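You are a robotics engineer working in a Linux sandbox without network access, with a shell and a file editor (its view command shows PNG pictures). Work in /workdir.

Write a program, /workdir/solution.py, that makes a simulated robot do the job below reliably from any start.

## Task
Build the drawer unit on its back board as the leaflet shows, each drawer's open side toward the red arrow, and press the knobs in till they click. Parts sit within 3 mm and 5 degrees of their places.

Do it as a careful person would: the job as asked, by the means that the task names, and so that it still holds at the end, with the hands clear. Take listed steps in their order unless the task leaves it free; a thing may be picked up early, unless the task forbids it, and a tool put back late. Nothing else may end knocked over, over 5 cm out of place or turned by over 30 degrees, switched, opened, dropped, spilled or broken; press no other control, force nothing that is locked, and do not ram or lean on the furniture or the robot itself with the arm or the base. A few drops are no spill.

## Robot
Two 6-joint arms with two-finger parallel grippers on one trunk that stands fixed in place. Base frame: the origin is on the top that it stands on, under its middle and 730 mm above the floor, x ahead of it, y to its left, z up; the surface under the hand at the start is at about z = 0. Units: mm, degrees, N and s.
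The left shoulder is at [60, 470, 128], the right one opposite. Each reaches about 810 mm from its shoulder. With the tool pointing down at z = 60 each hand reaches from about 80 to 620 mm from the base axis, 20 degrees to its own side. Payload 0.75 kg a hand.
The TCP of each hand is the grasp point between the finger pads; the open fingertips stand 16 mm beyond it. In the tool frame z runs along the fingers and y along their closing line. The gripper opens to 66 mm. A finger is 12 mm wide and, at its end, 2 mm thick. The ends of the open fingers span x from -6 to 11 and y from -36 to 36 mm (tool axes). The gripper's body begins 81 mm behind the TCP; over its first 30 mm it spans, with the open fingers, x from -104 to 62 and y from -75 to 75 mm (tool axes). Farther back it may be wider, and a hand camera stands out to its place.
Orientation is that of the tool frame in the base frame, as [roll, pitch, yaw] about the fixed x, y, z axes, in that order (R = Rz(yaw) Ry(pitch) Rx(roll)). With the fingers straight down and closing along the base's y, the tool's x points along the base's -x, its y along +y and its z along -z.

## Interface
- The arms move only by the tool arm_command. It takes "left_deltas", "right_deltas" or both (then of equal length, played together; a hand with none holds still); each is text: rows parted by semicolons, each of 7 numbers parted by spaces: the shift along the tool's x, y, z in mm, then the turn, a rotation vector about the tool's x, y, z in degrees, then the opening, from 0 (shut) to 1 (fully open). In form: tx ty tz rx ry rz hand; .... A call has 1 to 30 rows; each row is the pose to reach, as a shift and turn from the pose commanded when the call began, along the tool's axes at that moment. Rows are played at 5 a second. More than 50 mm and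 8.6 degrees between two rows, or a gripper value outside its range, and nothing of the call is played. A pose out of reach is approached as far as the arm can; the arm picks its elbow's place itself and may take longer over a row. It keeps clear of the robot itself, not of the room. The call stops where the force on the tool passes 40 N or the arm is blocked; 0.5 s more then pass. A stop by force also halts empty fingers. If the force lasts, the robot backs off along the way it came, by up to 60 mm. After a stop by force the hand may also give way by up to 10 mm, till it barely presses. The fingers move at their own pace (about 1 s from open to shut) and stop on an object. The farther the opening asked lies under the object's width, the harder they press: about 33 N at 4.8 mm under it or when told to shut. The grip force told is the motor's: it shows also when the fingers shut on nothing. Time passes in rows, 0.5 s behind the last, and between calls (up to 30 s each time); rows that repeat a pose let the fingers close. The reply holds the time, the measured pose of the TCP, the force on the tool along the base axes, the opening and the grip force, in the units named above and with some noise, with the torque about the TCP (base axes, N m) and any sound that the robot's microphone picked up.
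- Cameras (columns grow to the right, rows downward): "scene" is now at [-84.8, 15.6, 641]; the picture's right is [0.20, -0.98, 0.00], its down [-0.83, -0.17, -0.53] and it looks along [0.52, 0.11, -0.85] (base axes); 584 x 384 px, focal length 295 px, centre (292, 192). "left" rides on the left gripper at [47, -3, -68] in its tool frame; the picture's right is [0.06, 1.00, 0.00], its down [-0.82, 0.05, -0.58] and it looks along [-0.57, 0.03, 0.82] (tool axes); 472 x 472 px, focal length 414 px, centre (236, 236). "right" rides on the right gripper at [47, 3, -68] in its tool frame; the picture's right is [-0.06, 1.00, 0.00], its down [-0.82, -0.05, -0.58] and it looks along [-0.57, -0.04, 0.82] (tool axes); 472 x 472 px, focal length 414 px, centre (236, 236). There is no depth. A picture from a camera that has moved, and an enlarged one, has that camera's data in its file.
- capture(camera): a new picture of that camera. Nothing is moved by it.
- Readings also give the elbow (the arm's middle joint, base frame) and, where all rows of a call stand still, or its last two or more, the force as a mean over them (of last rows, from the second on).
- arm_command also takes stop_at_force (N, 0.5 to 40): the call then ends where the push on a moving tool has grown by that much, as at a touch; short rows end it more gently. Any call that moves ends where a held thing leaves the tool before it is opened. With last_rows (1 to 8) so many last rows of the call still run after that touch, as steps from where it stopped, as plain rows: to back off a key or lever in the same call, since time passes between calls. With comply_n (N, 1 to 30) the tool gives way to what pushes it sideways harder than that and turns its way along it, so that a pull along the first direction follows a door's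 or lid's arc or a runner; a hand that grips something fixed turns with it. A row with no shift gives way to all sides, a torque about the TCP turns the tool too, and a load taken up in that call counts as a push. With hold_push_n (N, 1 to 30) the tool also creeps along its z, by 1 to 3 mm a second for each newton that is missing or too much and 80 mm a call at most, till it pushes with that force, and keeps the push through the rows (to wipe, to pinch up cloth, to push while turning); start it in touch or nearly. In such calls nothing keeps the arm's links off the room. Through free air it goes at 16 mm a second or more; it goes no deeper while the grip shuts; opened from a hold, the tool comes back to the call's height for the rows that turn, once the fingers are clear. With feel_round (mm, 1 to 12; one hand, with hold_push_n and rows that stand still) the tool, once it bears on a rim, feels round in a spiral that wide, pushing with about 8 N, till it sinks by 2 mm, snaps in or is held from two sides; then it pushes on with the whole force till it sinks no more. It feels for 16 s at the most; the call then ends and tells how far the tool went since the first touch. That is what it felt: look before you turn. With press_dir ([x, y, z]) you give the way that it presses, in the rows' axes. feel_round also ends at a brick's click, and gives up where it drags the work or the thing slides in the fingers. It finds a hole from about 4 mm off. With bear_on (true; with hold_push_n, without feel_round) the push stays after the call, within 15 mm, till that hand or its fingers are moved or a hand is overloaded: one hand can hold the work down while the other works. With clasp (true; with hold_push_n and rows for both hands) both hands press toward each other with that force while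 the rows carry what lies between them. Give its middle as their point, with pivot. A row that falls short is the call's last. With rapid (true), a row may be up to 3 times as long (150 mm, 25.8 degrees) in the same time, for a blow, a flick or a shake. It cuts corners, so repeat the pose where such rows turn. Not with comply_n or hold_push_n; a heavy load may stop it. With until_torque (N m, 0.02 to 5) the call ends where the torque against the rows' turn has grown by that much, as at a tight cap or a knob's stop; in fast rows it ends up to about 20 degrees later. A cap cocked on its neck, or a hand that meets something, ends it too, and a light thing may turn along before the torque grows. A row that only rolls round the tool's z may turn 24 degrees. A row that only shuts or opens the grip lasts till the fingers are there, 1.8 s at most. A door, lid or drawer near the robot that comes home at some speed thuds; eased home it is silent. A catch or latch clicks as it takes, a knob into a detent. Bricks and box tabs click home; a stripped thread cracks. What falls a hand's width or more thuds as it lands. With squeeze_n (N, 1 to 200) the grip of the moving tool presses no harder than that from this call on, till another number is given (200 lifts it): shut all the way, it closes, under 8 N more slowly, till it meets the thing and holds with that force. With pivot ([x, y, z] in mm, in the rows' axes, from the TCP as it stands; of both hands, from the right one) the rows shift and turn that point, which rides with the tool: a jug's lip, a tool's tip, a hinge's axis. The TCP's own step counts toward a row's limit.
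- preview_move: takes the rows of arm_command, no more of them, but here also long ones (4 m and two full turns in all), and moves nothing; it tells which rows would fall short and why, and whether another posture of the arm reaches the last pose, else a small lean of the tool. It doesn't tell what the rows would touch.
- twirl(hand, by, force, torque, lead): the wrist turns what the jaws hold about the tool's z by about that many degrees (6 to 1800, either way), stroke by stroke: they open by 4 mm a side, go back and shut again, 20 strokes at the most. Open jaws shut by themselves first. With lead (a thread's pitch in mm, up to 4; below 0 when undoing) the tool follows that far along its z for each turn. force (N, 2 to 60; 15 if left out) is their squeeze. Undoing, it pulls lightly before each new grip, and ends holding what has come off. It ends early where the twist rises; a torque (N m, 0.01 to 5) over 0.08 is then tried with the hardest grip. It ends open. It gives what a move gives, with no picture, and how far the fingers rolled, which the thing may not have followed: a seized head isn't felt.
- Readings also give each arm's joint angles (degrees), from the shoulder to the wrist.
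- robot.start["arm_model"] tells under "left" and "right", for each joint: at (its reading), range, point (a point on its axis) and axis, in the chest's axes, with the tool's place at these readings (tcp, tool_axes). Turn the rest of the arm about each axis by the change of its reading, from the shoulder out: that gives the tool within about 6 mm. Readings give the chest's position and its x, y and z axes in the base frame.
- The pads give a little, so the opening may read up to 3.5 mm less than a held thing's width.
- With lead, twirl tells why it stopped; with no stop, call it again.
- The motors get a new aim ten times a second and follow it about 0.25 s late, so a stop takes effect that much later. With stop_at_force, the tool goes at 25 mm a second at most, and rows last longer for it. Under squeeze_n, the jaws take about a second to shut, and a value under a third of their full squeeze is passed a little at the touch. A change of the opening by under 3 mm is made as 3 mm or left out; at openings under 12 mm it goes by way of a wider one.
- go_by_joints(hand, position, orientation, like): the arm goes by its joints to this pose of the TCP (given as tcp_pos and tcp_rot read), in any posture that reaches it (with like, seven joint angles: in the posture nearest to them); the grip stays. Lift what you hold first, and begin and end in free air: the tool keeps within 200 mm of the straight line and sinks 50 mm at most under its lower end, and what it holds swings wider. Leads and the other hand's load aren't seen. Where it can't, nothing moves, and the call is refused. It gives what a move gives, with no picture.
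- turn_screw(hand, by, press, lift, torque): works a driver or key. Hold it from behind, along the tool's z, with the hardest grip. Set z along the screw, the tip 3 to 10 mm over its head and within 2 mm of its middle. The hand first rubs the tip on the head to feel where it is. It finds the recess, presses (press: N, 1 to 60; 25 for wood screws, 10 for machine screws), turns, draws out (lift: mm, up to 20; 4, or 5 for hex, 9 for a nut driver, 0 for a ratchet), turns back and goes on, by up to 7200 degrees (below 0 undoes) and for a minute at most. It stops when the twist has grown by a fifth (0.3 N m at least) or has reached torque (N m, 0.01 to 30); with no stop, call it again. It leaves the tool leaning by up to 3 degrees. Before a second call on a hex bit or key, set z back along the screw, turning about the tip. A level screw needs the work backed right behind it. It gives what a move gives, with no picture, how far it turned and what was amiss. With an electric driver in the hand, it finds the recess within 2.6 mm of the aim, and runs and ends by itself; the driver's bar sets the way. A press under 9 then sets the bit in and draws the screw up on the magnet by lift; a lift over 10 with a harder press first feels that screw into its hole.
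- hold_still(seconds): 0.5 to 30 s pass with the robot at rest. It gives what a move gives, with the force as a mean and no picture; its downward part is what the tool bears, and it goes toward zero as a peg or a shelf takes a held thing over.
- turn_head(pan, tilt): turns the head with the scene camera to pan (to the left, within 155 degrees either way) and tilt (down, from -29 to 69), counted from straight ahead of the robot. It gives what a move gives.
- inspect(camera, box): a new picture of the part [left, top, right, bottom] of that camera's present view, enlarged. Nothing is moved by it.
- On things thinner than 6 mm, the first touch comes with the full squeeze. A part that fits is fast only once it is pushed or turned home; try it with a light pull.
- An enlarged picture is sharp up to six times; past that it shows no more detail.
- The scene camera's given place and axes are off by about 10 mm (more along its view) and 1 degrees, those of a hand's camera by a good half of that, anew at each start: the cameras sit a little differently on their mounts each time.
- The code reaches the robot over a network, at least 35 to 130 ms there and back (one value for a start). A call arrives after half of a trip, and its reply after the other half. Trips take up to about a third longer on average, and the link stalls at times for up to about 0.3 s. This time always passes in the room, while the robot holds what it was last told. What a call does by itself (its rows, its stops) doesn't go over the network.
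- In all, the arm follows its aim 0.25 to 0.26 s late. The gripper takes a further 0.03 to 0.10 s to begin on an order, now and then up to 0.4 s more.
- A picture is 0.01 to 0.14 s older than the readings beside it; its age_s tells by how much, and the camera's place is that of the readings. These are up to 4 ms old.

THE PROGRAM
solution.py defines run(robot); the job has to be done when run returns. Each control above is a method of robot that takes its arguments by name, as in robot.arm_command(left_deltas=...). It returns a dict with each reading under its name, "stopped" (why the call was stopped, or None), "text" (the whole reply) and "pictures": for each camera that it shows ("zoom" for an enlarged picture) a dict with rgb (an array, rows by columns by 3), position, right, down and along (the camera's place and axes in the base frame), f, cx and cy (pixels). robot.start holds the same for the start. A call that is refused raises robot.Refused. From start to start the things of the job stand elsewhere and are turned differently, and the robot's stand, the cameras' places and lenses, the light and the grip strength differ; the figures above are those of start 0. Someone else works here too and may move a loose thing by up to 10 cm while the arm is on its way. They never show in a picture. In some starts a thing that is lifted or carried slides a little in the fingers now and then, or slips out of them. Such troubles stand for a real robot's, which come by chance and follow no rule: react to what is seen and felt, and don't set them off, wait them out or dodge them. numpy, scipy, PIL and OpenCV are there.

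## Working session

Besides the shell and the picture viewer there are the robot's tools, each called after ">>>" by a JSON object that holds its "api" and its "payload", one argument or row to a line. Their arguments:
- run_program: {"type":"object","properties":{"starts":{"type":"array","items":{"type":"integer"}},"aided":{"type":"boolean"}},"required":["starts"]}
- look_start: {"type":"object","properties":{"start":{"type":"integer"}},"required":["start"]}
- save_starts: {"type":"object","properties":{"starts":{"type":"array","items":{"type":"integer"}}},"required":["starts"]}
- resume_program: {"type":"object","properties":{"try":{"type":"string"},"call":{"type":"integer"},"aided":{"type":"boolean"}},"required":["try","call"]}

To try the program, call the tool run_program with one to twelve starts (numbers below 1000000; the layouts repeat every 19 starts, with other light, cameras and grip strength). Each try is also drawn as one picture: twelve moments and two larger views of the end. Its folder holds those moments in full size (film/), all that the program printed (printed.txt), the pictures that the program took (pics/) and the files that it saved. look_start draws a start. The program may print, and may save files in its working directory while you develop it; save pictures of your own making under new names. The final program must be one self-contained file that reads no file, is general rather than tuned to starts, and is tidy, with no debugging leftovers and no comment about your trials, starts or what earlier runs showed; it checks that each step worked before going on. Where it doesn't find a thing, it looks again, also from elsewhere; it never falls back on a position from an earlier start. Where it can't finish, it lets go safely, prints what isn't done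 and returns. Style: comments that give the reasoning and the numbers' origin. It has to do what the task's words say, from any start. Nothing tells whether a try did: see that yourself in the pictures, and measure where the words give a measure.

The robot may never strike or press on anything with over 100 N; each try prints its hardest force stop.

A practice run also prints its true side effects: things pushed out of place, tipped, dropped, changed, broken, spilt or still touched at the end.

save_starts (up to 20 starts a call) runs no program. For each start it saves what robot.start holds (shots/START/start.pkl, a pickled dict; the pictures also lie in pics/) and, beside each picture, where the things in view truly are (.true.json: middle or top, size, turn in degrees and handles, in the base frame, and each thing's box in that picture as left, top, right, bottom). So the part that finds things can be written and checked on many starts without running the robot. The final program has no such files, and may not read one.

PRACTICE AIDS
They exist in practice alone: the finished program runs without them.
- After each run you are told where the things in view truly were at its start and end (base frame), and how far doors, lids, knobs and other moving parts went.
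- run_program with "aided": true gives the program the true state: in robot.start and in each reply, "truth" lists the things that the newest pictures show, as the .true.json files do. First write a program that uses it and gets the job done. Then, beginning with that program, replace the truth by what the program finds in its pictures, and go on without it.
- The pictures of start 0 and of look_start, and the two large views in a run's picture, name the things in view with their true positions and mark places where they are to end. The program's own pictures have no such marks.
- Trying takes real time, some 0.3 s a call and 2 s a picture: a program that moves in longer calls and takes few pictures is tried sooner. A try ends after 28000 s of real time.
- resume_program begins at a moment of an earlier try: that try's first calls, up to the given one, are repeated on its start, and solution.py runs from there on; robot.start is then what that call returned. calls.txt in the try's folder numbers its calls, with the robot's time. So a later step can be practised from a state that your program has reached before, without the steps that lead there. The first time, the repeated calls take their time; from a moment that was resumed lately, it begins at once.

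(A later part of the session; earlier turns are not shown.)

```bash
cd /workdir && cat src/g_kinds.py src/h_survey.py
```

```text
# ---------------------------------------------------------------- how each kind of part is held and put in
class Grip(namedtuple("Grip", "cost T width opening cock", defaults=[0])):
    """T: the tool in the frame of the held part. cock: by how much the fingers stand askew to its faces before they shut."""

    @property
    def aim(self):
        return self.T @ shift(z=TIP / 2) @ turn(x=self.cock) @ shift(z=-TIP / 2) if self.cock else self.T


def grips(point, depth, width, gap, tilts, flips=(0, 180), cost=0.0, lean_cost=0.4):
    """Grips across a part's y, the fingertips `depth` beyond a point and open by `gap` on each side.

    Leaning the hand lengthens the arm's reach, but takes room: each degree off the first tilt has a cost.
    """
    return [Grip(cost + lean_cost * abs(tilt - tilts[0]),
                 shift(*point) @ turn(y=tilt) @ turn(z=flip) @ DOWN @ shift(*[0, 0, depth] - PAD),
                 width, min(width + 2 * gap, FULL_OPENING)) for tilt in tilts for flip in flips]


TILTS = (0, 10, -10, 20, -20, 30, -30, 40, -40)


def board_grips(thickness, top, depth, offsets):
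    return [grip for x in offsets
            for grip in grips((x, 0, top - depth), 0, thickness, 7, TILTS, cost=0.3 * (abs(x) - abs(offsets[0])))]


def board_rescues(half, top):
    """Grips for a board that has fallen: at its middle or a corner, deep or shallow, with the jaws wide or narrow.

    The hand is too broad to lie parallel to a board that lies on the rails. Its jaws are set round the edge askew
    instead, and turn the board as they shut.
    """
    sides = [(x, tilt) for x in (0, half[0] - 22) for tilt in (-20, 0, 20, 40, 55)] + [(half[0] - 22, 70)]
    return [Grip(cost + 0.6 * abs(cock) + 0.15 * abs(tilt) + 0.05 * x, grip.T, grip.width, grip.opening + 0.4 * abs(cock), cock)
            for (x, tilt), s, (depth, gap, cost), cock
            in product(sides, (1, -1), ((24, 7, 0), (13, 7, 12), (13, 3, 22)), (0, 12, -12, 24, -24, 35, -35, 44, -44)) if x or s > 0
            for grip in grips((s * x, 0, top - depth), 0, 2 * half[1], gap, (s * tilt,))]


# A drawer is held by its front: across its height, deep and with the jaws wide or, in a tight spot, less deep and narrow;
# else across its width.
DRAWER_TILTS = TILTS + (50, -50, 60, -60)
DRAWER_GRIPS = [grip._replace(T=turn(z=yaw) @ grip.T)
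                for yaw, width, depth, gap, cost in ((0, 51, 18, 7.5, 0), (0, 51, 13, 7.5, 6), (0, 51, 13, 4, 12), (90, 61, 13, 2.5, 20))
                for grip in grips((0, 0, FRONT_TOP - depth), 0, width, gap, DRAWER_TILTS, cost=cost)]
# One that has fallen may have to be laid elsewhere first: by its middle out of a tight spot, by its back if that is up.
DRAWER_RESCUES = [grip._replace(T=turn(z=yaw) @ grip.T)
                  for yaw, width, z, tilts in ((90, 57, 45, (90, -90, 70, -70)), (0, 47, 45, (90, -90)), (90, 57, 18, (135, -135, 150, -150)))
                  for grip in grips((0, 0, z), 0, width, 4.5, tilts, cost=60, lean_cost=0)]
DRAWER_RESTS = [np.eye(4)] + [shift(z=depth) @ turn(x=90) @ turn(z=yaw) @ shift(z=-44) for yaw, depth in ((0, 24.5), (180, 24.5), (90, 29.5), (-90, 29.5))]

# A knob that is held at 45 degrees to its axis can be taken lying and put in standing; the hand's camera is then on
# the side of the head, since the other side of the hand is too bulky to go near the table. The grips across it serve
# mainly to fetch a knob from a tight spot: by the head, by the neck, or end to end. The last are for one on its head.
KNOB_GRIPS = grips((0, 0, 20), 4.5, 18, 6, (45, 40, 50, 30, 15), (0,))
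for gap, cost in ((6, 8), (3, 12)):
    KNOB_GRIPS += grips((0, 0, 20), 5, 18, gap, (90, 75, 105), cost=cost, lean_cost=0.1) \
        + grips((0, 0, 2), 5, 12, gap, (90,), cost=cost + 10) + grips((0, 0, 13), 5, KNOB_TOP, gap, (90,), (90, -90), cost + 6)
KNOB_GRIPS += grips((0, 0, 18), 4, 18, 6, (135, 150, 120), cost=25)


class Kind:
    """A kind of part that goes straight down into a slot, cell or hole with half a millimetre of play.

    The arm is good to about 1 mm only. So the part is leant until one lower corner leads, that corner is dipped
    well inside the opening and drawn against its walls, and the part is righted about it while the walls guide it.
    An entry is a list of phases, with a fresh look after each, and a phase is a list of rows. A row is: that corner's
    shift along and across the part (from its place, outward) and its height over the rim; the roll and pitch; how far
    the other end trails across; the push along, across and up in N; where the push acts (1 at the corner, -1 at the
    other end); and the rows of time that the step takes.

    rim, pauses, drops: the heights over its seat at which the part enters, at which it is looked at on its way
    down, and from which it may be left to slide home where the fingers have no room to follow.
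    """

    def __init__(self, name, shape, half, rim, entry, grips, pauses=(), drops=(0,), sides=(1, -1), rests=(), rescues=()):
        self.name, self.shape, self.half, self.rim, self.entry = name, shape, half, rim, entry
        self.pauses, self.drops, self.top = pauses, drops, shape.corners()[:, 2].max()
        self.corners = [np.array([i * half[0], j * half[1], 0]) for i in (1, -1) for j in sides]
        self.rests = rests              # how it is set down on the table, the proper way first; a board goes in the rack
        self.grips = sorted(grips, key=lambda grip: grip.cost)
        self.rescues = sorted(grips + list(rescues) if rests else board_rescues(half, self.top), key=lambda grip: grip.cost)

    def step(self, target, corner, along, across, up, roll=0, pitch=0, trail=0, push=(0, 0, 0), where=0, rows=1):
        """The part's pose for an entry row, with the push, its point and the rows."""
        i, j = np.sign(corner[:2])
        T = target @ shift(*(corner + [i * along, j * across, self.rim + up])) \
            @ turn(z=i * j * np.degrees(trail / (2 * self.half[0]))) @ turn(y=i * pitch) @ turn(x=-j * roll) @ shift(*-corner)
        return T, target[:3, :3] @ (np.array(push) * [i, j, 1]), apply(T, corner * [where, 1, 1]), rows

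    def level(self, height, push=(0, 0, -1), rows=1):
        """The row that holds the part straight over its seat."""
        return 0, 0, height - self.rim, 0, 0, 0, push, 0, rows

    def height(self, offset):
        """How high the part's highest lower corner is, from its pose as seen from its seat."""
        return max(apply(offset, [corner, -corner])[:, 2].max() for corner in self.corners)

    def fault(self, phase, offset, corner):
        """0 if a phase of the entry has worked; else by how much to shift it along, outward, at the next try."""
        along, across, up = (apply(offset, corner) - corner) * [*np.sign(corner[:2]), 1] - [0, 0, self.rim]
        if phase < len(self.entry) - 1:
            # The corner has stayed on top of the wall, or has gone down beside the notch and on past it.
            return 1.3 if along < -2.7 or up < -1.2 and across > 2.2 else -1.3 * (up > -1.2)
        return 0.8 * (self.height(offset) > self.rim - 2.5)        # the other end has stayed on top

    def alike(self, T):
        """The poses that look the same as T. A lying knob may be gripped aslant, to keep one finger off a wall."""
        if self.shape in (SIDE_BOARD, CROSS_BOARD):
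            return [T, T @ shift(z=self.top) @ turn(y=180)]
        if self.shape is not KNOB:
            return [T]
        if abs(T[2, 2]) > 0.9:
            return [T @ turn(z=spin) for spin in range(0, 360, 30)]
        upward = T @ turn(z=np.degrees(np.arctan2(T[2, 1], T[2, 0])))
        return [upward @ turn(z=spin) for spin in (0, 20, -20)]


# Rolled by 12 degrees, a 12 mm board wedges 3.6 mm deep in its groove, with both lower edges under the rim.
GROOVE_ENTRY = [[(-5, -4.5, 4, 12, 4, 0, (0, 0, 0), 1, 3),
                 (-5, -4, -2.5, 12, 4, 0, (0, 0, -1), 1, 3),
                 (-4, 0, -3.5, 10, 4, 0, (0, 1.2, -2), 1, 3),
                 (-3, 0, -4.5, 0, 4, 0, (0, 1.2, -2), 1, 5),
                 (0, 0, -4.5, 0, 3.5, 0, (1, 1.2, -2), 1, 3),
                 (0, 0, -6, 0, 0, 0, (1, 0.8, -2), 1, 5),
                 (0, 0, -8, 0, 0, 0, (0.3, 0, -4), 0, 3),
                 (0, 0, -8, 0, 0, 0, (0, 0, -4), 0, 2)]]


def slot_entry(half, rim):
    """Back into the rack, whose slots are open at the ends; `rim` is the one that the rows count from."""
    return [[(0, -aside * half, SLOT_DEPTH + up - rim, roll, 0, 0, push, 0, rows) for aside, up, roll, push, rows in phase] for phase in
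            (((0.8, 4, 12, (0, 0, 0), 2), (0.8, -2.5, 12, (0, 0, 0), 4), (0, -3.5, 10, (0, 1.2, -1), 4),
              (0, -4.5, 0, (0, 1.2, -1.5), 6), (0, -6, 0, (0, -0.6, -1.5), 3)),
             ((0, -SLOT_DEPTH, 0, (0, 0, -1), 6), (0, -SLOT_DEPTH, 0, (0, 0, -1), 2)))]


def notch_entry(half, roll, pitch, out, push):
    """Into two notches, one end after the other; between them the leading end goes `out` and presses by `push`.

    The first touch swivels a long board between the pads, so it is looked at again before the other end goes down.
    """
    # Where it is pushed outward, the corner starts farther in, and is rolled less so as to slide freely in its notch.
    aside, inset, eased, deep = 0.75 * half + 0.3, 1.4 + 0.7 * push, roll - 3 * push, 2.7 + push
    # The corner is dipped without a push, since in free air a newton moves the soft arm by 3 to 4 mm.
    return [[(-inset, -aside, 3, roll, pitch, 0, (0, 0, 0), 1, 2),
             (-inset, -aside, -3, roll, pitch, 0, (0, 0, 0), 1, 4),
             (-1.4, -aside / 2, -deep, roll, pitch, 0, (0.3 * push, 0.2, -0.7), 1, 2),
             (push - 1.4, 0, -deep, eased, pitch, 0, (push, 1, -1), 1, 3)],
            [(out, 0, -deep, eased, pitch * 0.6, aside * 0.7, (push, 0.7, -0.7), 1, 3),
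             (out, 0, -2.7, eased, 0.3, aside * 0.7, (push, 0.7, -1), 0.3, 3),
             (out, 0, -2.7, eased, -0.2, 0, (push, 1.3, -1.5), -0.3, 3),
             (out, 0, -4, 0, 0, 0, (push, 1, -1.5), 0, 6)]
            + [(out / 2, 0, -6, 0, 0, 0, (push, side, -1), -0.4, 3) for side in (-1, 1)]
            + [(0, 0, -9, 0, 0, 0, (0, 0, -0.5), 0, 3)]]


# Leant by 10 degrees both ways, a drawer's other corners stay 3 mm over the rim while the first is drawn to the walls.
CELL_ENTRY = [[(-3, -3, 4, 10, 9, 0, (0, 0, 0), 1, 3),
               (-3, -3, -5.5, 10, 9, 0, (0, 0, 0), 1, 3),
               (0, 0, -5.5, 10, 9, 0, (0.9, 0.9, 0), 1, 4),
               (0, 0, -5.5, 9, 8, 0, (0.9, 0.9, 0), 1, 2),
               (0, 0, -6.5, 0, 0, 0, (0.8, 0.8, -0.5), 1, 7),
               (0.5, 0.5, -11, 0, 0, 0, (0, 0, -0.5), 0, 3)]]

# A hole is countersunk, so a peg finds it by itself from 2 mm off; it is drawn round a small circle to find it from more.
HOLE_ENTRY = [[(0, 0, 2, 0, 0, 0, (0, 0, 0), 0, 3), (0, 0, -3, 0, 0, 0, (0, 0, -1), 0, 3)]
              + [(0, 0, -4, 0, 0, 0, (x, y, -2), 0, 1) for x, y in ((1, 0), (0, 1), (-1, 0), (0, -1), (1, 0))]
              + [(0, 0, -6, 0, 0, 0, (0, 0, -3), 0, 4)]]

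# A side board leans outward at a touch, so what goes between the two is shifted by a third of a notch's depth;
# the cross boards stand fast. These lead with their inner edge, since a push outward would tip a side board.
SIDES = Kind("side board", SIDE_BOARD, (71, 6), GROOVE_DEPTH, GROOVE_ENTRY, board_grips(12, 83, 32, (0, 14, -14, 28, -28, 42, -42)))
CROSSES = Kind("cross board", CROSS_BOARD, (96.5, 6), 83, notch_entry(6, 12, 3.5, 1.2, 0),
               board_grips(12, 83, 32, (0, 20, -20)), (45, 25), (0, 5), sides=(1,))
LONGS = Kind("long divider", LONG_DIVIDER, (96.5, 3), WALL_TOP, notch_entry(3, 15, 3.5, 1.2, 0),
             board_grips(6, 75, 32, (0,)), (40, 20), (0, 8, 16))
# A short divider's slot meets the long one's 37 mm over its seat. It is held over that slot, since a push beside it
# tips the whole frame, and so has to be let go before the fingers come down on the long divider.
SHORTS = Kind("short divider", SHORT_DIVIDER, (54.5, 3), WALL_TOP, notch_entry(3, 15, 5, 0, 0.9),
              board_grips(6, 75, 24, (0,)), (41, 32.5), (27, 31))
# A drawer is let go while the fingers are still clear of its neighbours' fronts, and slides down by itself.
DRAWERS = Kind("drawer", DRAWER, (28.5, 23.5), WALL_TOP, CELL_ENTRY, DRAWER_GRIPS, drops=(6, 12, 18, 24),
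               rests=DRAWER_RESTS, rescues=DRAWER_RESCUES)
KNOBS = Kind("knob", KNOB, (3, 3), PEG, HOLE_ENTRY, KNOB_GRIPS, drops=(0, 3), sides=(1,), rests=[LYING])
KINDS = {kind.name: kind for kind in (SIDES, CROSSES, LONGS, SHORTS, DRAWERS, KNOBS)}

# The back board is drawn over the table by a strip between a groove and its edge, with one finger in the groove.
BACK_GRIPS = [grip._replace(T=turn(z=yaw) @ grip.T)
              for yaw, inner, outer, aside in ((0, 63.25, 105, 60), (180, 63.25, 80, 60), (90, 105.25, 115, 30), (-90, 105.25, 115, 30))
              for x in (0, aside, -aside)
              for grip in grips((x, (inner + outer) / 2, -5), 0, outer - inner, 3.5, TILTS[:7], cost=0.1 * abs(x))]

# The leaflet's steps 2 to 7. Each place comes with all the ways round in which a part may take it.
Step = namedtuple("Step", "kind places colour", defaults=[None])
CELLS = [("dark" if (column + row) % 2 == 0 else "pale", shift(64 * (column - 1), 27 - 54 * row))
         for row in (0, 1) for column in (0, 1, 2)]
STEPS = [Step(SIDES, [flat(s * SIDE_X, 0, 90 * s, -GROOVE_DEPTH)]) for s in (1, -1)] \
    + [Step(CROSSES, [flat(0, s * CROSS_Y, 90 + 90 * s, -GROOVE_DEPTH)]) for s in (1, -1)] \
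    + [Step(LONGS, [flat(0, 0, yaw) for yaw in (0, 180)])] \
    + [Step(SHORTS, [flat(s * DIVIDER_X, 0, yaw) for yaw in (90, -90)]) for s in (1, -1)] \
    + [Step(DRAWERS, [cell], colour) for colour, cell in CELLS] \
    + [Step(KNOBS, KNOBS.alike(cell @ shift(0, HOLE_Y, FRONT_TOP - PEG))) for _, cell in CELLS]


# ---------------------------------------------------------------- knowing what is where
def region(x, y, z):
    return np.array([[i, j, k] for i in x for j in y for k in z], float)


class Bench(Rig):
    """Finds the things on the table, and finds them again when they have been moved."""

    def __init__(self, robot):
        super().__init__(robot)
        self.unit, self.walls, self.done, self.todo = None, [], [], list(STEPS)
        self.lost = []                      # the parts that have got away, where they were last seen
        self.left_at = None                 # the arm and the place where the present step's part may have been let go

    def holder(self):
        return next((arm for arm in self.arms if arm.held), None)

    def named(self, name):
        return [thing for thing in self.things if thing.name == name]

    def nearest_arm(self, point):
        return min((arm for arm in self.arms if not arm.held), key=lambda arm: np.linalg.norm(point - arm.shoulder))

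    def left_over(self, kind, colour=None):
        """How many parts of a kind are still to be taken up."""
        return sum(step.kind is kind and colour in (None, step.colour) for step in self.todo[bool(self.holder() or self.left_at):])

    def missing(self, kind):
        return max(0, self.left_over(kind) - len(self.named(kind.name)))

    def prepare(self):
        self.robot.turn_head(pan=0, tilt=58)
        for arm in self.arms[::-1]:
            self.park(arm)
        self.scene = View(self.robot.capture(camera="scene")["pictures"]["scene"])
        self.find_back_board()
        self.find_fixtures()
        self.find_drawers()
        strip = self.named("strip")[0].T[:3, 3]
        drawers = np.mean([each.T[:3, 3] for each in self.named("drawer")] + [strip] * 3, axis=0)
        self.learn(self.right, [drawers + [0, 0, 30], strip + [0, -60, 0]])
        self.learn(self.left, [apply(self.unit.T, [0, 12, 0]), self.named("cross board")[0].T[:3, 3] + [40, 0, 50]])
        self.find_drawers()

    def find_back_board(self):
        """Finds the back board, and by its known size the scene camera's true height and lean."""
        for T in search(self.scene, BACK_BOARD, flat(290, 50, 0, BACK_THICK), (240, 380), np.arange(0, 360, 6), 7, count=3):
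            view = self.scene_view(apply(T, BACK_BOARD.corners()), margin=12)
            T = settle(view, BACK_BOARD, T, reaches=(16, 12, 8, 5))[1]
            fit = Fit([(view, BACK_BOARD, lambda x: (view.T @ from_step(x), T), ())], [10, 10, 20, 1.5, 1.5, 1.5],
                      (10, 7, 4, 2.5, 1.5))
            note('back board', fit.share, T[:2, 3], heading(T), fit.x)
            if fit.share > 0.75:
                self.scene.T = view.T @ from_step(fit.x)
                self.unit = Thing("unit", BACK_BOARD, T)
                self.things.append(self.unit)
                return
        raise Trouble("the back board isn't to be seen")

    def find_fixtures(self):
        for name, shape, T, reach in (("rack", RACK, shift(330, 330), (150, 270)),
                                      ("leaflet", LEAFLET, shift(520, 50) @ LEAFLET_LEAN, (90, 280)),
                                      ("tray", TRAY, shift(330, -420), (120, 220)),
                                      ("strip", STRIP, shift(330, -250), (120, 220))):
            poses = search(self.scene, shape, T, reach, np.arange(-9, 9.1, 1.5), 4, count=3, apart=15)
            share, T = best_of(self.scene, shape, poses)
            if share > 0.5 and name != "leaflet":
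                share, T = settle(self.scene_view(apply(T, shape.corners()), margin=6), shape, T)
            note(name, share, T[:2, 3], heading(T))
            if share > 0.5 and name == "rack":
                self.things += [Thing(name, RAILS, T)] + [Thing(*board, T @ place) for board, place in zip(RACK_ORDER, RACK_PLACES)]
            elif share > 0.5:
                self.things.append(Thing(name, shape, T))

    def look_from(self, arm, point, turned, height):
        """Brings a hand's camera over a point; gives whether there is room and reach for that."""
        tool = self.looking_at(arm, point, turned, height)
        q = arm.reach(tool)
        if q is None or arm.stretch(tool) > FULL_STRETCH - 10 or self.room(arm, q, FULL_OPENING) < 25:
            return False
        self.park(self.other(arm))
        arm.aim_opening = FULL_OPENING
        self.travel(arm, tool)
        return True

    def learn(self, arm, points):
        """Calibrates an arm: it looks at the first point from three sides, and once at each further one."""
        for point, wanted in zip(points, range(3, 9)):
            for turned in (0, 60, -60, 30, -30, 90, -90):
                if len(arm.sightings) < wanted and self.look_from(arm, point, turned, 200):
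                    self.sight(arm)
        if len(arm.sightings) < 2:
            raise Trouble("the %s hand's camera doesn't find the things" % arm.side)

    def still_there(self, thing):
        """Looks for a thing where it was; gives whether it was found."""
        view, others = self.scene_view(thing.corners, margin=8), self.besides(thing) + self.left.blinds + self.right.blinds
        share, T = max((settle(view, thing.shape, thing.T, others, reaches) for reaches in ((4, 2.5, 1.5), (10, 7, 4, 2.5, 1.5))),
                       key=lambda fit: fit[0])
        note('again', thing.name, share, to_step(inv(thing.T) @ T))
        if share > 0.7:
            thing.T = T
        return share > 0.7

    def find_unit(self):
        """Looks for the unit where it was, and up to 12 cm round there."""
        unit = self.unit
        if not self.still_there(unit):
            view = self.scene_view(unit.corners, margin=60)
            share, T = best_of(view, unit.shape, search(view, unit.shape, unit.T, (120, 120), np.arange(-60, 61, 4), 4, 3, 12))
            if share < 0.4:
                raise Trouble("the unit isn't to be seen")
            view = self.scene_view(apply(T, unit.shape.corners()), margin=8)
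            unit.T = settle(view, unit.shape, T, self.besides(unit), (8, 5, 3, 1.5))[1]

    def find_part(self, part):
        """Looks round where a board or a drawer was, from the head and from above; gives whether it was found."""
        for arm in self.arms:
            self.park(arm)
        point = part.corners.mean(0) * [1, 1, 0] + [0, 0, 30]
        views = [(self.scene_view(point + region((-170, 170), (-170, 170), (-30, 60))), self.left.blinds + self.right.blinds)]
        arm = self.nearest_arm(point)
        for turns in ((0, 30, -30), (80, 110, 50), (-80, -110, -50)):
            if any(self.look_from(arm, point, turned, height) for height in (230, 180) for turned in turns):
                views.append((self.hand_view(arm), arm.blinds))
            merit, T = find_fallen(views, part.shape, DRAWER_FALLS if part.shape is DRAWER else BOARD_FALLS, point, self.things)
            if merit > 15:      # a chance fit to other things' edges reaches about 10
                break
        if merit < 4:
            return False
        part.T, part.fallen = T, part.shape is not DRAWER or lean(T) > 4 or abs(T[2, 3]) > 5
        if not part.fallen:
            part.T = flat(*T[:2, 3], heading(T))
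            part.colour = shade(views[0][0], part, self.things + views[0][1]) or part.colour
        note('found', part.name, part.T[:3, 3], lean(T), part.colour)
        self.things.append(part)
        return True

    def find_drawers(self):
        """While some are missing: the whole table, then its quarters, enlarged more, and then through the hands' cameras."""
        quarters = [(x, y) for x in ((-20, 310), (230, 570)) for y in ((-330, 30), (-50, 300))]
        for x, y in [((-20, 570), (-250, 250))] + quarters:
            if self.missing(DRAWERS):
                for arm in self.arms:
                    self.park(arm)
                view = self.scene_view(region(x, y, (0, 90)))
                self.things += find_drawers(view, list(self.things), self.missing(DRAWERS), self.scene_view)
        for point in region((150, 300, 450), (-170, 0, 170), [FRONT_TOP]):
            arm = self.nearest_arm(point)
            if self.missing(DRAWERS) and arm.sightings and any(self.look_from(arm, point, 0, height) for height in (260, 200)):
                view = self.hand_view(arm)
                self.things += find_drawers(view, self.things + arm.blinds, self.missing(DRAWERS), lambda points: view)
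        # Where one colour is complete, those whose colour isn't clear have the other.
        for colour, rest in (("dark", "pale"), ("pale", "dark")):
            if sum(each.colour == colour for each in self.named("drawer")) == self.left_over(DRAWERS, colour):
                for each in self.named("drawer"):
                    each.colour = each.colour or rest
        note('drawers', [(d.T[:2, 3].round(), round(heading(d.T)), d.colour) for d in self.named("drawer")])

    def find_knobs(self):
        """The scene camera shows where there is brass; a hand's camera, from near by, how each knob lies."""
        self.things = self.besides(*self.named("knob"))
        for arm in self.arms:
            self.park(arm)
        strip, points = self.named("strip")[0].T, []
        for corners in (apply(strip, region((-150, 190), (-120, 30), (0, 30))), region((40, 560), (-350, 400), (0, 30))):
            view = self.scene_view(corners)
            least = 60 * (view.f / 750) ** 2        # a quarter of a knob's head
            points += [view.on_level(middle, 15) for middle, _, _ in blobs(brass(cv2.GaussianBlur(view.rgb, (0, 0), 0.7)), least)]
        points = [(point, 90) for point in points if not any(inside(point, each, 3) for each in self.things if each.name in ("tray", "unit"))]
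        # Then where the scene camera can't see them: behind the strip, and round where one has fallen.
        points += [(point, 90) for point in apply(strip, [[x, -35, 15] for x in (-110, 0, 110)])]
        points += [(part.T[:3, 3] * [1, 1, 0] + [x, y, 15], 200) for part in self.lost if part.shape is KNOB
                   for x, y in ((0, 0), (110, 0), (-110, 0), (0, 110), (0, -110))]
        note('brass', [np.round(point[:2]).tolist() for point, _ in points])
        looked = []
        for point, height in points:
            if not self.missing(KNOBS):
                break
            if any(inside(point, each, 3) for each in self.named("knob")) or any(np.linalg.norm(point - each) < 25 for each in looked):
                continue
            looked.append(point)
            arm = self.nearest_arm(point)
            if any(self.look_from(arm, point, turned, height + more) for more in (0, 80) for turned in (0, 90, -90)):
                for knob in find_knobs(self.hand_view(arm), self.besides(*self.named("knob")), arm.blinds):
                    if not any(same_knob(knob.T, each.T) for each in self.named("knob")):
                        note('  knob', knob.T[:3, 3], knob.T[:3, 2], knob.share)
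                        self.things.append(knob)

    def lose(self, thing):
        self.things = self.besides(thing)
        self.lost.append(thing)

    def find_lost(self):
        self.lost = [part for part in self.lost
                     if part.shape is KNOB or self.missing(KINDS[part.name]) and not self.find_part(part)]
        for arm in self.arms:
            self.park(arm)

    def survey(self):
        """Looks at all that may have been moved. Knobs are looked for when they are needed."""
        for arm in self.arms:
            self.park(arm)
        self.find_unit()
        self.things = self.besides(*self.named("knob"))
        parts = [thing for thing in self.things if thing.name in KINDS]
        self.find_lost()        # first, since what has fallen may hide the others
        # A board in the rack may be hidden by one that has fallen, but can't have gone far.
        moved = [part for part in parts if not self.still_there(part) and (part.fallen or part.shape is DRAWER)]
        for part in moved:
            self.lose(part)
        if moved:
            self.find_lost()
        self.find_drawers()
```

```bash
cd /workdir && cat src/i_plan.py src/z_run.py exp.py devrec.py
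```

```text
# ---------------------------------------------------------------- choosing the arm, the grip and the way
Way = namedtuple("Way", "cost arm thing T grip spot", defaults=[None] * 5)      # T: the thing's pose that the grip is for


# Where the wrist is, in the unit's frame, as the side boards, the cross boards and the short dividers enter.
WORK_WRISTS = np.array([[s * x, t * y, z] for x, y, z in ((SIDE_X, 0, 270), (0, CROSS_Y, 350), (DIVIDER_X, 26, 350))
                        for s in (1, -1) for t in (1, -1)])
BETWEEN_FINGERS = region([PAD[0]], np.linspace(-0.5, 0.5, 9), (TIP - 1, 0))     # y in parts of the opening


def cheapest(ways):
    return min(ways, key=lambda way: way[0])


def drawn_back(tool, by=48.0):
    return tool @ shift(z=-by)


class Planner(Bench):
    def __init__(self, robot):
        super().__init__(robot)
        self.mistrust = Counter()           # extra costs for the grips that have gone wrong

    def effort(self, arm, tools, opening, least_room=1.0):
        """How awkward the worst of some tool poses is: near the arm's limits, or near things. Infinite if one is impossible."""
        if not all(arm.in_range(tool) for tool in tools):
            return np.inf
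        worst = 0.0
        for tool in tools:
            q = arm.reach(tool)
            awkward = np.inf if q is None else arm.awkwardness(q, tool)
            room = -np.inf if awkward == np.inf else self.room(arm, q, opening)
            if room < least_room:
                return np.inf
            worst = max(worst, awkward + 4 * max(0, 5 - room))
        return worst

    def lifted(self, arm, shape, T, grip):
        """The tool pose that holds a thing over T, clear of all on the table; leant toward the arm if its reach needs it."""
        top = max(thing.corners[:, 2].max() for thing in self.things if thing.name not in ("pole", "leaflet"))
        axis = unit(np.cross(UP, arm.shoulder - T[:3, 3]))
        for tilt in range(0, 26, 5):
            leant = pose(T[:3, 3], (turn(*axis * tilt) @ T)[:3, :3])
            tool = shift(z=max(0.0, top + 26 - apply(leant, shape.corners())[:, 2].min())) @ leant @ grip
            if arm.stretch(tool) < FULL_STRETCH - 20 and (lean(tool) > 150 or arm.reach(shift(z=15) @ tool) is not None):
                break
        return tool

    def pick_effort(self, arm, kind, T, grip):
        """The effort to take a thing up at T, or to set it down there."""
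        tool = T @ grip.aim
        effort = self.effort(arm, [tool, drawn_back(tool)], grip.opening, -0.5 if grip.cock else 1)     # the boxes are generous
        if effort == np.inf:
            return effort
        middle = apply(T, kind.shape.corners()).mean(0)
        others = [thing for thing in self.things if np.linalg.norm(thing.corners.mean(0) - middle) > 3]
        if clearance(apply(tool, BETWEEN_FINGERS * [1, grip.opening, 1]), others) < 1:
            return np.inf
        return max(effort, self.effort(arm, [self.lifted(arm, kind.shape, tool @ inv(grip.T), grip.T)], grip.width))

    def put_ways(self, arm, step, grip):
        """The effort, place, leading corner and height of letting go of each way to put in a part that is held so."""
        kind, ways = step.kind, [(np.inf, None, None, None)]
        for place in step.places:
            target, end = self.unit.T @ place, (np.inf, None)
            for drop in kind.drops:
                last, cost = shift(z=drop) @ target @ grip.T, 0.7 * (drop - kind.drops[0])
                if cost < end[0]:
                    end = cheapest([end, (cost + self.effort(arm, [last, drawn_back(last)], grip.width + 8), drop)])
            for corner in kind.corners[:1 if kind is KNOBS else 4] if end[0] < np.inf else ():
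                poses = [kind.step(target, corner, *row)[0] for phase in kind.entry for row in phase]
                if all(arm.in_range(T @ grip.T) for T in poses):
                    tools = [poses[0] @ grip.T, self.lifted(arm, kind.shape, poses[0], grip.T), shift(z=kind.rim) @ target @ grip.T]
                    # The end that is farther from the fingers leads best: it gives way and so doesn't wedge.
                    cost = 2 * (np.sign(corner[0]) * grip.T[0, 3] > 15)
                    # A drawer is drawn against a divider rather than against a side board, which would lean.
                    cost += 10 * (kind is DRAWERS and abs(apply(place, corner)[0]) > 2 * DIVIDER_X)
                    ways.append((end[0] + cost + self.effort(arm, tools, grip.width), place, corner, end[1]))
        return sorted(ways, key=lambda way: way[0])

    def best_grip(self, arm, kind, T, onward, limit=np.inf, grips=None):
        """The cheapest way to take up a part at T, if any costs under the limit; onward(k) is the effort of the rest."""
        best, poses = Way(limit), kind.alike(T)
        for k, grip in enumerate(grips or kind.grips):
            cost = grip.cost + self.mistrust[arm.side, id(grip)]
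            for each in poses:
                if cost < best.cost and lean(each @ grip.aim) > 95:
                    pick = cost + self.pick_effort(arm, kind, each, grip)
                    if pick < best.cost:
                        best = cheapest([best, Way(pick + onward(k), arm, None, each, grip)])
        return best

    def strain(self, T):
        """By how many mm the left wrist, upright over the places of a unit at T, is beyond its easy range."""
        arm = self.left
        wrists = apply(inv(arm.base) @ T, WORK_WRISTS) - arm.points[1]
        inward = np.radians(WAIST_LIMIT - 5 + arm.offsets[0])
        return max(0.0, -(wrists[:, :2] @ [np.sin(inward), np.cos(inward)]).min(), np.linalg.norm(wrists, axis=1).max() - 565)

    def better_place(self):
        """The way to draw the back board to where the left arm, which alone reaches the rack, can work all over it."""
        T, others, cloud = self.unit.T, self.besides(self.unit), BACK_BOARD.cloud()
        room = min(20, clearance(apply(T, cloud), others) - 1)
        # A move that the task would not even call out of place, under 5 cm and 30 degrees, is preferred.
        moves = sorted((self.strain(slid(T, x, y, yaw)) + 0.15 * np.hypot(x, y) + 0.3 * abs(yaw) + 30 * (np.hypot(x, y) > 45), x, y, yaw)
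                       for x in range(-120, 121, 10) for y in range(-120, 121, 10) for yaw in range(-24, 25, 8))
        for cost, *move in moves:
            if cost > self.strain(T) - 12:
                return Way(np.inf)
            if all(clearance(apply(slid(T, *np.multiply(move, part)), cloud), others) > min(room, 20 * part) for part in (1, 0.75, 0.5, 0.25)):
                spot, best = slid(T, *move), Way(np.inf)
                for arm, grip in ((arm, grip) for grip in BACK_GRIPS for arm in self.arms):
                    # The board follows best where it is drawn from in front, as a cart is.
                    cost = grip.cost - 10 * unit(spot[:2, 3] - T[:2, 3]) @ unit((T @ grip.T)[:2, 3] - T[:2, 3])
                    for self.unit.T in (T, spot) if cost < best.cost else ():
                        tool = self.unit.T @ grip.T
                        cost += self.effort(arm, [tool, drawn_back(tool)], grip.opening)
                    self.unit.T = T
                    best = cheapest([best, Way(cost, arm, self.unit, T, grip, spot)])
                if best.arm:
                    return best
        return Way(np.inf)

    def spots(self, kind, rest, thing=None):
        """Ways to set a thing down on a free part of the table, those that both arms reach best first."""
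        radius = np.ptp(apply(rest, kind.shape.corners()), axis=0)[:2].max() / 2 + 14
        disc = np.array([[r * np.cos(a), r * np.sin(a), 8] for a in np.arange(12) * np.pi / 6 for r in (radius, radius / 2)])
        spots = [np.array([x, y, 0]) for x in range(110, 480, 35) for y in range(-245, 260, 35)]
        # Within 230 mm of the base, a point midway between the arms needs their waists turned in too far.
        spots.sort(key=lambda spot: max(np.linalg.norm(spot - arm.shoulder) for arm in self.arms) + max(0, 230 - spot[0]) / 3)
        others = self.besides(thing)
        return [flat(*spot[:2], yaw) @ rest for spot in spots if clearance(spot + disc, others) > 15 for yaw in range(0, 360, 30)]

    def slots(self, kind):
        """The ways to put a board back in the rack."""
        rack = self.named("rack")[0].T
        slots = [rack @ place @ shift(x) @ turn(z=yaw) for (_, board), place in zip(RACK_ORDER, RACK_PLACES) for yaw in (0, 180)
                 for x in (0, 46 - kind.half[0], kind.half[0] - 46) if board.corners()[:, 1].max() == kind.half[1]]
        return [slot for slot in slots if clearance(apply(slot, kind.shape.cloud()), self.besides(*self.named("rack"))) > 12]

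    def free_spot(self, arm, kind, grip):
        """The effort and the pose to set down a thing that is held so."""
        best, grip = (np.inf, None), grip._replace(opening=min(grip.opening, grip.width + 12), cock=0)
        if not kind.rests:
            return cheapest([best] + [(self.pick_effort(arm, kind, slot, grip), slot) for slot in self.slots(kind) if lean(grip.T) > 85])
        for cost, rest in zip([0] + [60] * len(kind.rests), kind.rests):
            for count, spot in enumerate(self.spots(kind, rest) if lean(rest @ grip.T) > 115 and cost < best[0] else ()):
                if best[0] < cost + count / 12:         # the longer the search, the less it asks
                    break
                effort = cost + self.pick_effort(arm, kind, spot, grip)
                # It is laid on its side only where a hand can stand it up next.
                if effort < best[0] and (not cost or any(self.best_grip(each, kind, spot, lambda k: 0, 70).arm for each in self.arms)):
                    best = effort, spot
        return best

    def rescue(self, kind, thing):
        """The way to set a fallen thing on a free spot, which may be where it lies now."""
        @lru_cache(maxsize=None)
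        def spot(arm, k):
            self.things.remove(thing)
            found = self.free_spot(arm, kind, kind.rescues[k])
            self.things.append(thing)
            return found

        way = cheapest([self.best_grip(arm, kind, thing.T, lambda k: spot(arm, k)[0], grips=kind.rescues) for arm in self.arms])
        if way.arm:
            k = [grip is way.grip for grip in kind.rescues].index(True)
            way = way._replace(cost=way.cost + 100, thing=thing, spot=spot(way.arm, k)[1])
        return way

    def plan(self, step, things):
        """The cheapest way to bring one of the things to a step's place. With a spot, it is first set down there."""
        kind = step.kind

        @lru_cache(maxsize=None)
        def put(arm, k):
            return self.put_ways(arm, step, kind.grips[k])[0][0]

        def straight(T, limit):
            best = Way(limit)
            for arm in self.arms:
                best = cheapest([best, self.best_grip(arm, kind, T, lambda k: put(arm, k), best.cost)])
            return best

        # A fallen drawer's way round is sure only once it stands again.
        best, fallen = Way(np.inf), [thing for thing in things if thing.fallen]
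        things = [thing for thing in things if not (thing.fallen and kind is DRAWERS)]
        for thing in things:
            best = cheapest([best, straight(thing.T, best.cost)._replace(thing=thing)])
        # Setting a thing down on the way is worth it only where the straight way is very awkward.
        detour = 35
        if kind in (DRAWERS, KNOBS) and best.cost > detour:
            firsts = [self.best_grip(arm, kind, thing.T, lambda k: 0)._replace(thing=thing) for thing in things for arm in self.arms]
            for first in sorted(firsts, key=lambda way: way.cost):
                for count, spot in enumerate(self.spots(kind, kind.rests[0], first.thing) if detour + first.cost < best.cost else ()):
                    if best.cost < detour + first.cost + count / 12:        # the longer the search, the less it asks
                        break
                    later = straight(spot, best.cost - detour - first.cost)
                    if later.arm:
                        way = self.best_grip(first.arm, kind, first.thing.T, lambda k: detour + later.cost
                                             + self.pick_effort(first.arm, kind, spot, kind.grips[k]), best.cost)
                        best = cheapest([best, way._replace(thing=first.thing, spot=spot)])
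                if best.spot is not None:
                    break
        return best if best.arm else cheapest([best] + [self.rescue(kind, thing) for thing in fallen])

    def choose(self):
        """The way to do one of the steps of the kind that is due; that step becomes the first on the list."""
        kind, best, chosen = self.todo[0].kind, Way(np.inf), 0
        for k, step in enumerate(self.todo):
            if step.kind is kind and best.cost > 70:
                way = self.plan(step, [thing for thing in self.named(kind.name) if thing.colour == step.colour])
                if way.cost < best.cost:
                    best, chosen = way, k
        self.todo.insert(0, self.todo.pop(chosen))
        return best


def run(robot):
    job = Job(robot)
    try:
        job.prepare()
        while job.todo:
            job.persist(job.next_step)
        job.persist(job.finish)
        print("The drawer unit is built.")
    except Trouble as trouble:
        left = Counter(step.kind.name for step in job.todo)
        print("Not finished, since %s. Not put in: %s." % (trouble, ", ".join("%d x %s" % (n, name) for name, n in left.items()) or "nothing"))
        try:
            job.give_up()
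        except Trouble as trouble:
            print("The hands could not be cleared, since %s." % trouble)
def go(robot):
    job=Job(robot); job.prepare(); checkpoint(robot,'ready',job); rest(robot,job)
def rest(robot,job):
    try:
        while job.todo:
            job.persist(job.next_step); checkpoint(robot,'s%d'%(len(job.done)-1),job)
        job.persist(job.finish)
        print('ALL DONE')
    except Trouble as e:
        print('FAILED',e); job.give_up()


# ---- development only
import pickle, time, os, traceback
np.set_printoptions(suppress=True, linewidth=170, precision=2)
class Rec:
    def __init__(s, robot):
        s.r = robot; s.start = robot.start; s.Refused = robot.Refused; s.log = []; s.n = 0; s.t = robot.start.get('t', 0); s.truth = robot.start.get('truth')
    def __getattr__(s, name):
        f = getattr(s.__dict__['r'], name)
        def g(**k):
            s.n += 1
            r = f(**k); s.t = r.get('t', s.t)
            if r.get('truth'): s.truth = r['truth']
            s.log.append((s.n, name, k, {a: b for a, b in r.items() if a != 'pictures'}))
            return r
        return g
    def save(s): pickle.dump(s.log, open('calls.pkl', 'wb')); pickle.dump(dict(s.start), open('start.pkl', 'wb'))
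def truth_things(robot):
    t = robot.truth
    if isinstance(t, dict): t = t.get('things', t.get('scene'))
    return t
import sys, types
def _register():
    if __name__ not in sys.modules or not hasattr(sys.modules[__name__], 'Rig'):
        m = types.ModuleType(__name__); m.__dict__.update(globals()); sys.modules[__name__] = m
def checkpoint(robot, name, state):
    _register(); names = {id(v): k for k, v in globals().items() if isinstance(v, (Shape, Kind))}
    class P(pickle.Pickler):
        def persistent_id(s, o):
            if isinstance(o, Rec): return 'robot'
            return names.get(id(o))
        def reducer_override(s, o):
            if isinstance(o, View):
                d = dict(o.__dict__); d['maps'] = {}; d['rgb'] = d['rgb'].astype(np.uint8)
                return (_mkview, (d,))
            return NotImplemented
    with open('ck_%03d_%s.pkl' % (robot.n + getattr(robot, 'n0', 0) if False else robot.n, name), 'wb') as f: P(f).dump(state)
    note('checkpoint', name, 'after call', robot.n, 't', robot.t)
def _mkview(d):
    v = View.__new__(View); v.__dict__.update(d); v.rgb = v.rgb.astype(np.float32); return v
def restore(robot, path):
    class U(pickle.Unpickler):
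        def persistent_load(s, k): return robot if k == 'robot' else globals()[k]
        def find_class(s, m, n): return globals()[n] if n in globals() and not m.startswith(('numpy', 'builtins', 'scipy')) else super().find_class(m, n)
    robot.n = int(os.path.basename(path).split('_')[1])
    return U(open(path, 'rb')).load()
def upgrade(job):
    """Brings a checkpoint of run 023 up to date."""
    if not hasattr(job, 'walls'):
        job.walls = [Wall(job.unit, p) for k, p in job.done[:2]]; job.things += job.walls
        job.unit.shape = Shape().add(BACK_BOARD)
        for k, p in job.done[2:]: job.unit.shape.add(k.shape, p)
    return job
def run(robot):
    robot = Rec(robot); t0 = time.time()
    try: go(robot)
    except Exception as e: note(traceback.format_exc()); print(repr(e))
    robot.save(); print('real %.0f sim %.0f calls %d' % (time.time() - t0, robot.t, robot.n))
def note(*a):
    with open('notes.txt', 'a') as f: print(*[('%.2f' % x if isinstance(x, float) else x) for x in a], file=f)
```

```bash
cd /workdir && sed -n 1,250p src/j_job.py
```

```text
# ---------------------------------------------------------------- doing the job
UNIT_SLACK = (1.5, 1.5, 0, 0, 0, 0.6)       # the back board lies loose, and creeps a little under the work
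WALL_SLACK = (0, 0, 0, 2.5, 0, 0)
KNOB_FORCES = (10, 14, 17)                  # with the joints' friction, 19 N read as 40 N, at which the robot stops
IN_PLACE = (1, 1, 4, 2, 2, 1)               # how far a part that has gone in may be from its seat


class Job(Planner):
    # ---- taking and letting go
    def seize(self, kind, way):
        """Shuts the fingers on a thing; gives where it was in the tool's frame just before."""
        arm, thing, grip = way.arm, way.thing, way.grip
        thing.T, arm.aim_opening = way.T, grip.opening
        self.park(self.other(arm))
        self.travel(arm, drawn_back(thing.T @ grip.aim))
        if not self.measure(arm, [(thing, self.slack(kind, thing))], scene=False, trials=self.nudged(thing.T)):
            if thing is not self.unit:
                self.lose(thing)
            raise Trouble("a %s isn't where it was" % thing.name)
        tool = thing.T @ grip.aim
        self.move(arm, drawn_back(tool, 26), tool, pace=0.4)
        note('  at grip', to_step(inv(tool) @ arm.tool))
        if (inv(tool) @ arm.tool)[2, 3] < -5:
            self.mistrust[arm.side, id(grip)] += 15
            raise Trouble("the fingers landed on something")
        between = inv(arm.tool) @ thing.T
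        self.grip(arm, 0)
        note('  width', arm.opening)
        self.taken = way
        if not self.holds(arm) and not (grip.cock and arm.opening > grip.width):        # askew, it turns fully only when lifted
            self.mistrust[arm.side, id(grip)] += 15
            raise Trouble("the fingers didn't close on the %s" % thing.name)
        return between

    def take(self, kind, way):
        arm, thing, grip = way.arm, way.thing, way.grip
        between = inv(grip.T) @ grip.aim @ self.seize(kind, way)
        arm.held = Thing(thing.name, thing.shape, squared(between, grip), thing.colour)
        self.things.remove(thing)
        self.move(arm, shift(z=22) @ arm.tool, pace=0.3, settle=False)
        self.move(arm, self.lifted(arm, thing.shape, way.T @ grip.aim @ inv(grip.T), grip.T), pace=0.8)
        self.see_load(arm)

    def see_load(self, arm):
        if not self.holds(arm) or not self.measure(arm, scene=arm.held.shape is not KNOB):
            raise Trouble("the %s isn't in the hand as it should be" % arm.held.name)

    @staticmethod
    def slack(kind, thing):
        """How far a thing that waits may be from where it was last seen."""
        if kind is KNOBS:
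            return (4, 4, 0, 0, 0, 0) if abs(thing.T[2, 2]) > 0.9 else (1.5, 5, 5, 10, 5, 0)
        if thing.fallen:
            return 4, 4, 4, 4, 4, 4
        return UNIT_SLACK if thing.name == "unit" else (8, 8, 0, 0, 0, 8) if kind is DRAWERS else (1.5, 1, 1, 1.5, 0, 0.5)

    @staticmethod
    def nudged(T):
        return [slid(T, x, y, yaw) for x in range(-12, 13, 2) for y in range(-12, 13, 2) for yaw in range(-12, 13, 4)]

    def holds(self, arm):
        return -4 < arm.opening - self.taken.grip.width < 2        # the pads give by up to 3.5 mm

    def let_go(self, arm):
        self.grip(arm, min(self.taken.grip.width + 9, FULL_OPENING), rows=4)
        arm.held = None
        self.move(arm, drawn_back(arm.tool), pace=0.5)

    def set_down(self, arm, spot=None):
        """Sets the held part down on a spot; or on any free one, if the hold is not as that spot needs."""
        kind, held = KINDS[arm.held.name], arm.held
        grip = self.taken.grip._replace(T=inv(held.T), opening=min(self.taken.grip.width + 9, FULL_OPENING), cock=0)
        if spot is None or self.pick_effort(arm, kind, spot, grip) == np.inf:
            spot = self.free_spot(arm, kind, grip)[1]
        if spot is None:
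            raise Trouble("there is no room to set the %s down" % kind.name)
        if kind.rests:
            self.travel(arm, self.lifted(arm, kind.shape, spot, grip.T), settle=False)
            self.move(arm, shift(z=25) @ spot @ grip.T, pace=0.8)
            seen = self.measure(arm, scene=False)
            self.press(arm, [(shift(z=z) @ spot @ inv(held.T), [0, 0, -force], spot[:3, 3], rows)
                             for z, force, rows in ((4, 0, 5), (0, 1.5, 4), (0, 1.5, 2))])
        else:
            seen = self.into_rack(arm, kind, spot)
        note('  set down', seen, to_step(inv(spot) @ arm.load.T))
        miss = arm.load.T[:3, 3] - spot[:3, 3]
        if miss[2] > (6 if seen else 12):
            raise Trouble("something is in the way where the %s was to be set down" % kind.name)
        self.let_go(arm)
        thing = Thing(kind.name, kind.shape, shift(*miss[:2] * bool(kind.rests)) @ spot, held.colour)
        self.things.append(thing)
        if self.taken.thing.fallen and kind is DRAWERS or not seen:
            self.lose(thing)
            self.survey()

    def into_rack(self, arm, kind, slot):
        """Lowers the held board into a slot of the rack; gives whether it has gone in."""
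        def look():
            if not self.holds(arm) or not self.measure(arm, [(self.named("rack")[0], (0,) * 6)]):
                raise Trouble("the rack or the held part isn't where it should be")

        for side in (1, -1, 1):
            corner = kind.corners[0] * [0, side, 0]
            entry, rest = ([kind.step(slot, corner, *row) for row in rows] for rows in slot_entry(kind.half[1], kind.rim))
            self.approach(arm, lambda: entry[0][0], corner, look)
            self.carry_through(arm, entry)
            look()
            note('  in slot', to_step(inv(slot) @ arm.load.T))
            if (inv(slot) @ arm.load.T)[2, 3] < SLOT_DEPTH - 2.5:
                self.carry_through(arm, rest)
                return True
            self.move(arm, shift(z=25) @ arm.tool, pace=0.3)
        return False

    def draw_near(self):
        """Draws the back board to a better place, if the arm has trouble reaching it."""
        for _ in range(3):
            way = self.better_place()
            note('draw', self.strain(self.unit.T), way.cost, way.arm and (way.arm.side, to_step(inv(way.T) @ way.spot), way.grip.width, way.grip.T[:3, 3]))
            if not way.arm:
                return
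            self.seize(None, way)
            self.move(way.arm, way.spot @ inv(self.unit.T) @ way.arm.tool, pace=0.15)
            self.unit.T = way.spot
            self.let_go(way.arm)
            self.survey()

    def stand_up(self, kind, board):
        """Rights a board that leans on another, since too little of it stands out to be gripped.

        The shut fingertips bear on its top edge and draw it round its foot, which mostly rests in a slot's mouth and drops in.
        """
        def tops():
            T = board.T if lean(board.T) < 90 else board.T @ shift(z=kind.top) @ turn(y=180)
            angle = np.degrees(np.arcsin(T[2, 1]))
            foot = shift(y=-np.sign(angle) * kind.half[1])
            return [T @ foot @ turn(x=-part * angle) @ inv(foot) @ shift(z=kind.top) for part in np.linspace(0, 1, 5)]

        point = tops()[0][:3, 3]
        arm, tool = self.over(point)
        arm.aim_opening = 0
        self.travel(arm, shift(z=30) @ tool)
        self.measure(arm, [(board, self.slack(kind, board))], scene=False)
        steps = [(shift(*top[:3, 3] - point) @ tool @ shift(x=3), -3 * top[:3, 2], top[:3, 3], 4) for top in tops()]
        self.move(arm, shift(z=8) @ steps[0][0], pace=0.4, settle=False)
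        self.lose(board)
        self.press(arm, steps + steps[-1:])
        self.move(arm, shift(z=40) @ arm.tool, pace=0.3)
        self.survey()

    def fetch(self):
        """Takes up a part that is due, so that it can go in from that grip."""
        kind = self.todo[0].kind
        for _ in range(5):
            if kind is KNOBS and not self.named("knob"):
                self.find_knobs()
            for board in self.named(kind.name) if not kind.rests else ():
                if 7 < min(lean(board.T), 180 - lean(board.T)) < 45 and self.mistrust[kind] < 3:
                    self.mistrust[kind] += 1        # after three tries the grips have their turn
                    note('stand up', lean(board.T))
                    self.stand_up(kind, board)
                    break
            way = self.choose()
            note('plan', kind.name, self.todo[0].colour, way.cost, way.arm and (way.arm.side, way.thing.T[:3, 3], round(180 - lean(way.T @ way.grip.T)),
                 way.grip.width, way.spot is not None and way.spot[:3, 3]), 't', self.robot.t, 'call', self.robot.n)
            if not way.arm:
                raise Trouble("no %s is %s" % (kind.name, "within reach" if self.named(kind.name) else "to be seen"))
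            self.take(kind, way)
            if way.spot is None:
                return
            self.set_down(way.arm, way.spot)
        raise Trouble("the %s can't be brought within reach" % kind.name)

    # ---- putting a part in
    def offset(self, arm, place):
        """The held part's pose as seen from its seat."""
        return inv(self.unit.T @ place) @ arm.load.T

    def carry_through(self, arm, steps):
        self.press(arm, [(T @ inv(arm.held.T), *rest) for T, *rest in steps])

    def approach(self, arm, goal, corner, look):
        """Brings the held part just over the pose goal(), until a look shows its corner within a millimetre.

        The play in the joints, which the readings don't show, shifts the hand by up to 3 mm on the way.
        """
        self.travel(arm, self.lifted(arm, arm.held.shape, goal(), inv(arm.held.T)))
        for count in range(5):
            look()
            miss = apply(arm.load.T, corner) - apply(goal(), corner)
            note('  approach', miss)
            if count == 4 or np.linalg.norm(miss[:2]) < 1 and miss[2] < 9:
                return
            self.move(arm, shift(z=3 + miss[2] / 25) @ goal() @ inv(arm.held.T), pace=0.6)

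    def play(self, arm, kind, place, corner, rows):
        """Takes the held part through some entry rows and looks where it has got to."""
        self.carry_through(arm, [kind.step(self.unit.T @ place, corner, *row) for row in rows])
        note('  played', to_step(self.offset(arm, place)), arm.force)
        self.check(arm, pressed=True)
        note('  off', to_step(self.offset(arm, place)))
        return self.offset(arm, place)

    def measure_unit(self, arm, *more, **options):
        return self.measure(arm, [(self.unit, UNIT_SLACK), *((wall, WALL_SLACK) for wall in self.walls), *more], **options)

    def check(self, arm, pressed=False):
        if not self.holds(arm) or not self.measure_unit(arm, pressed=pressed):
            raise Trouble("the unit or the held part isn't where it should be")

    def withdraw(self, arm, kind, place):
        """Draws the held part out, and back over where it was taken: from there the scene camera sees it and the unit."""
        self.move(arm, shift(z=max(0.0, kind.rim - self.offset(arm, place)[2, 3]) + 10) @ arm.tool, pace=0.25, settle=False)
        self.move(arm, self.lifted(arm, kind.shape, arm.load.T, inv(arm.held.T)), pace=0.7, settle=False)
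        self.travel(arm, self.lifted(arm, kind.shape, self.taken.T, self.taken.grip.T))
        self.see_load(arm)

    def insert(self, arm, step):
        kind, place, corner = step.kind, None, None
        for attempt in range(6):
            if kind in (CROSSES, LONGS):
                self.straighten()
            ways = [way for way in self.put_ways(arm, step, self.taken.grip._replace(T=inv(arm.held.T))) if way[0] < np.inf]
            note('insert', kind.name, [(round(way[0]), way[3]) for way in ways][:4], 't', self.robot.t)
            if not ways:
                raise Trouble("the %s can't be brought to its place" % kind.name)
            # Each corner leads twice; the second try makes up for what went wrong in the first.
            ways = [way for way in ways if way[1] is place] or [way for way in ways if way[1] is ways[0][1]]
            if attempt % 2 == 0:
                ways, nudges = [way for way in ways if way[2] is not corner] or ways, np.zeros(len(kind.entry))
            else:
                ways = [way for way in ways if way[2] is corner] or ways
            _, place, corner, drop = ways[0]
            self.approach(arm, lambda: kind.step(self.unit.T @ place, corner, *kind.entry[0][0])[0], corner, lambda: self.check(arm))
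            self.left_at, self.clicked = (arm, place), False
            for phase, rows in enumerate(kind.entry):
                offset = self.play(arm, kind, place, corner, [(along + nudges[phase], *rest) for along, *rest in rows])
                fault = kind.fault(phase, offset, corner)
                nudges[phase] += fault
                if fault:
                    note('  FAULT', phase, float(fault))
                    break
            if not fault and kind is KNOBS:
                self.bear_down(arm, arm.tool, arm.load.T[:3, 3], KNOB_FORCES[:2])
            if not fault and (kind is KNOBS or self.lower(arm, kind, place, corner, drop)):
                self.let_go(arm)
                return
            self.withdraw(arm, kind, place)
```

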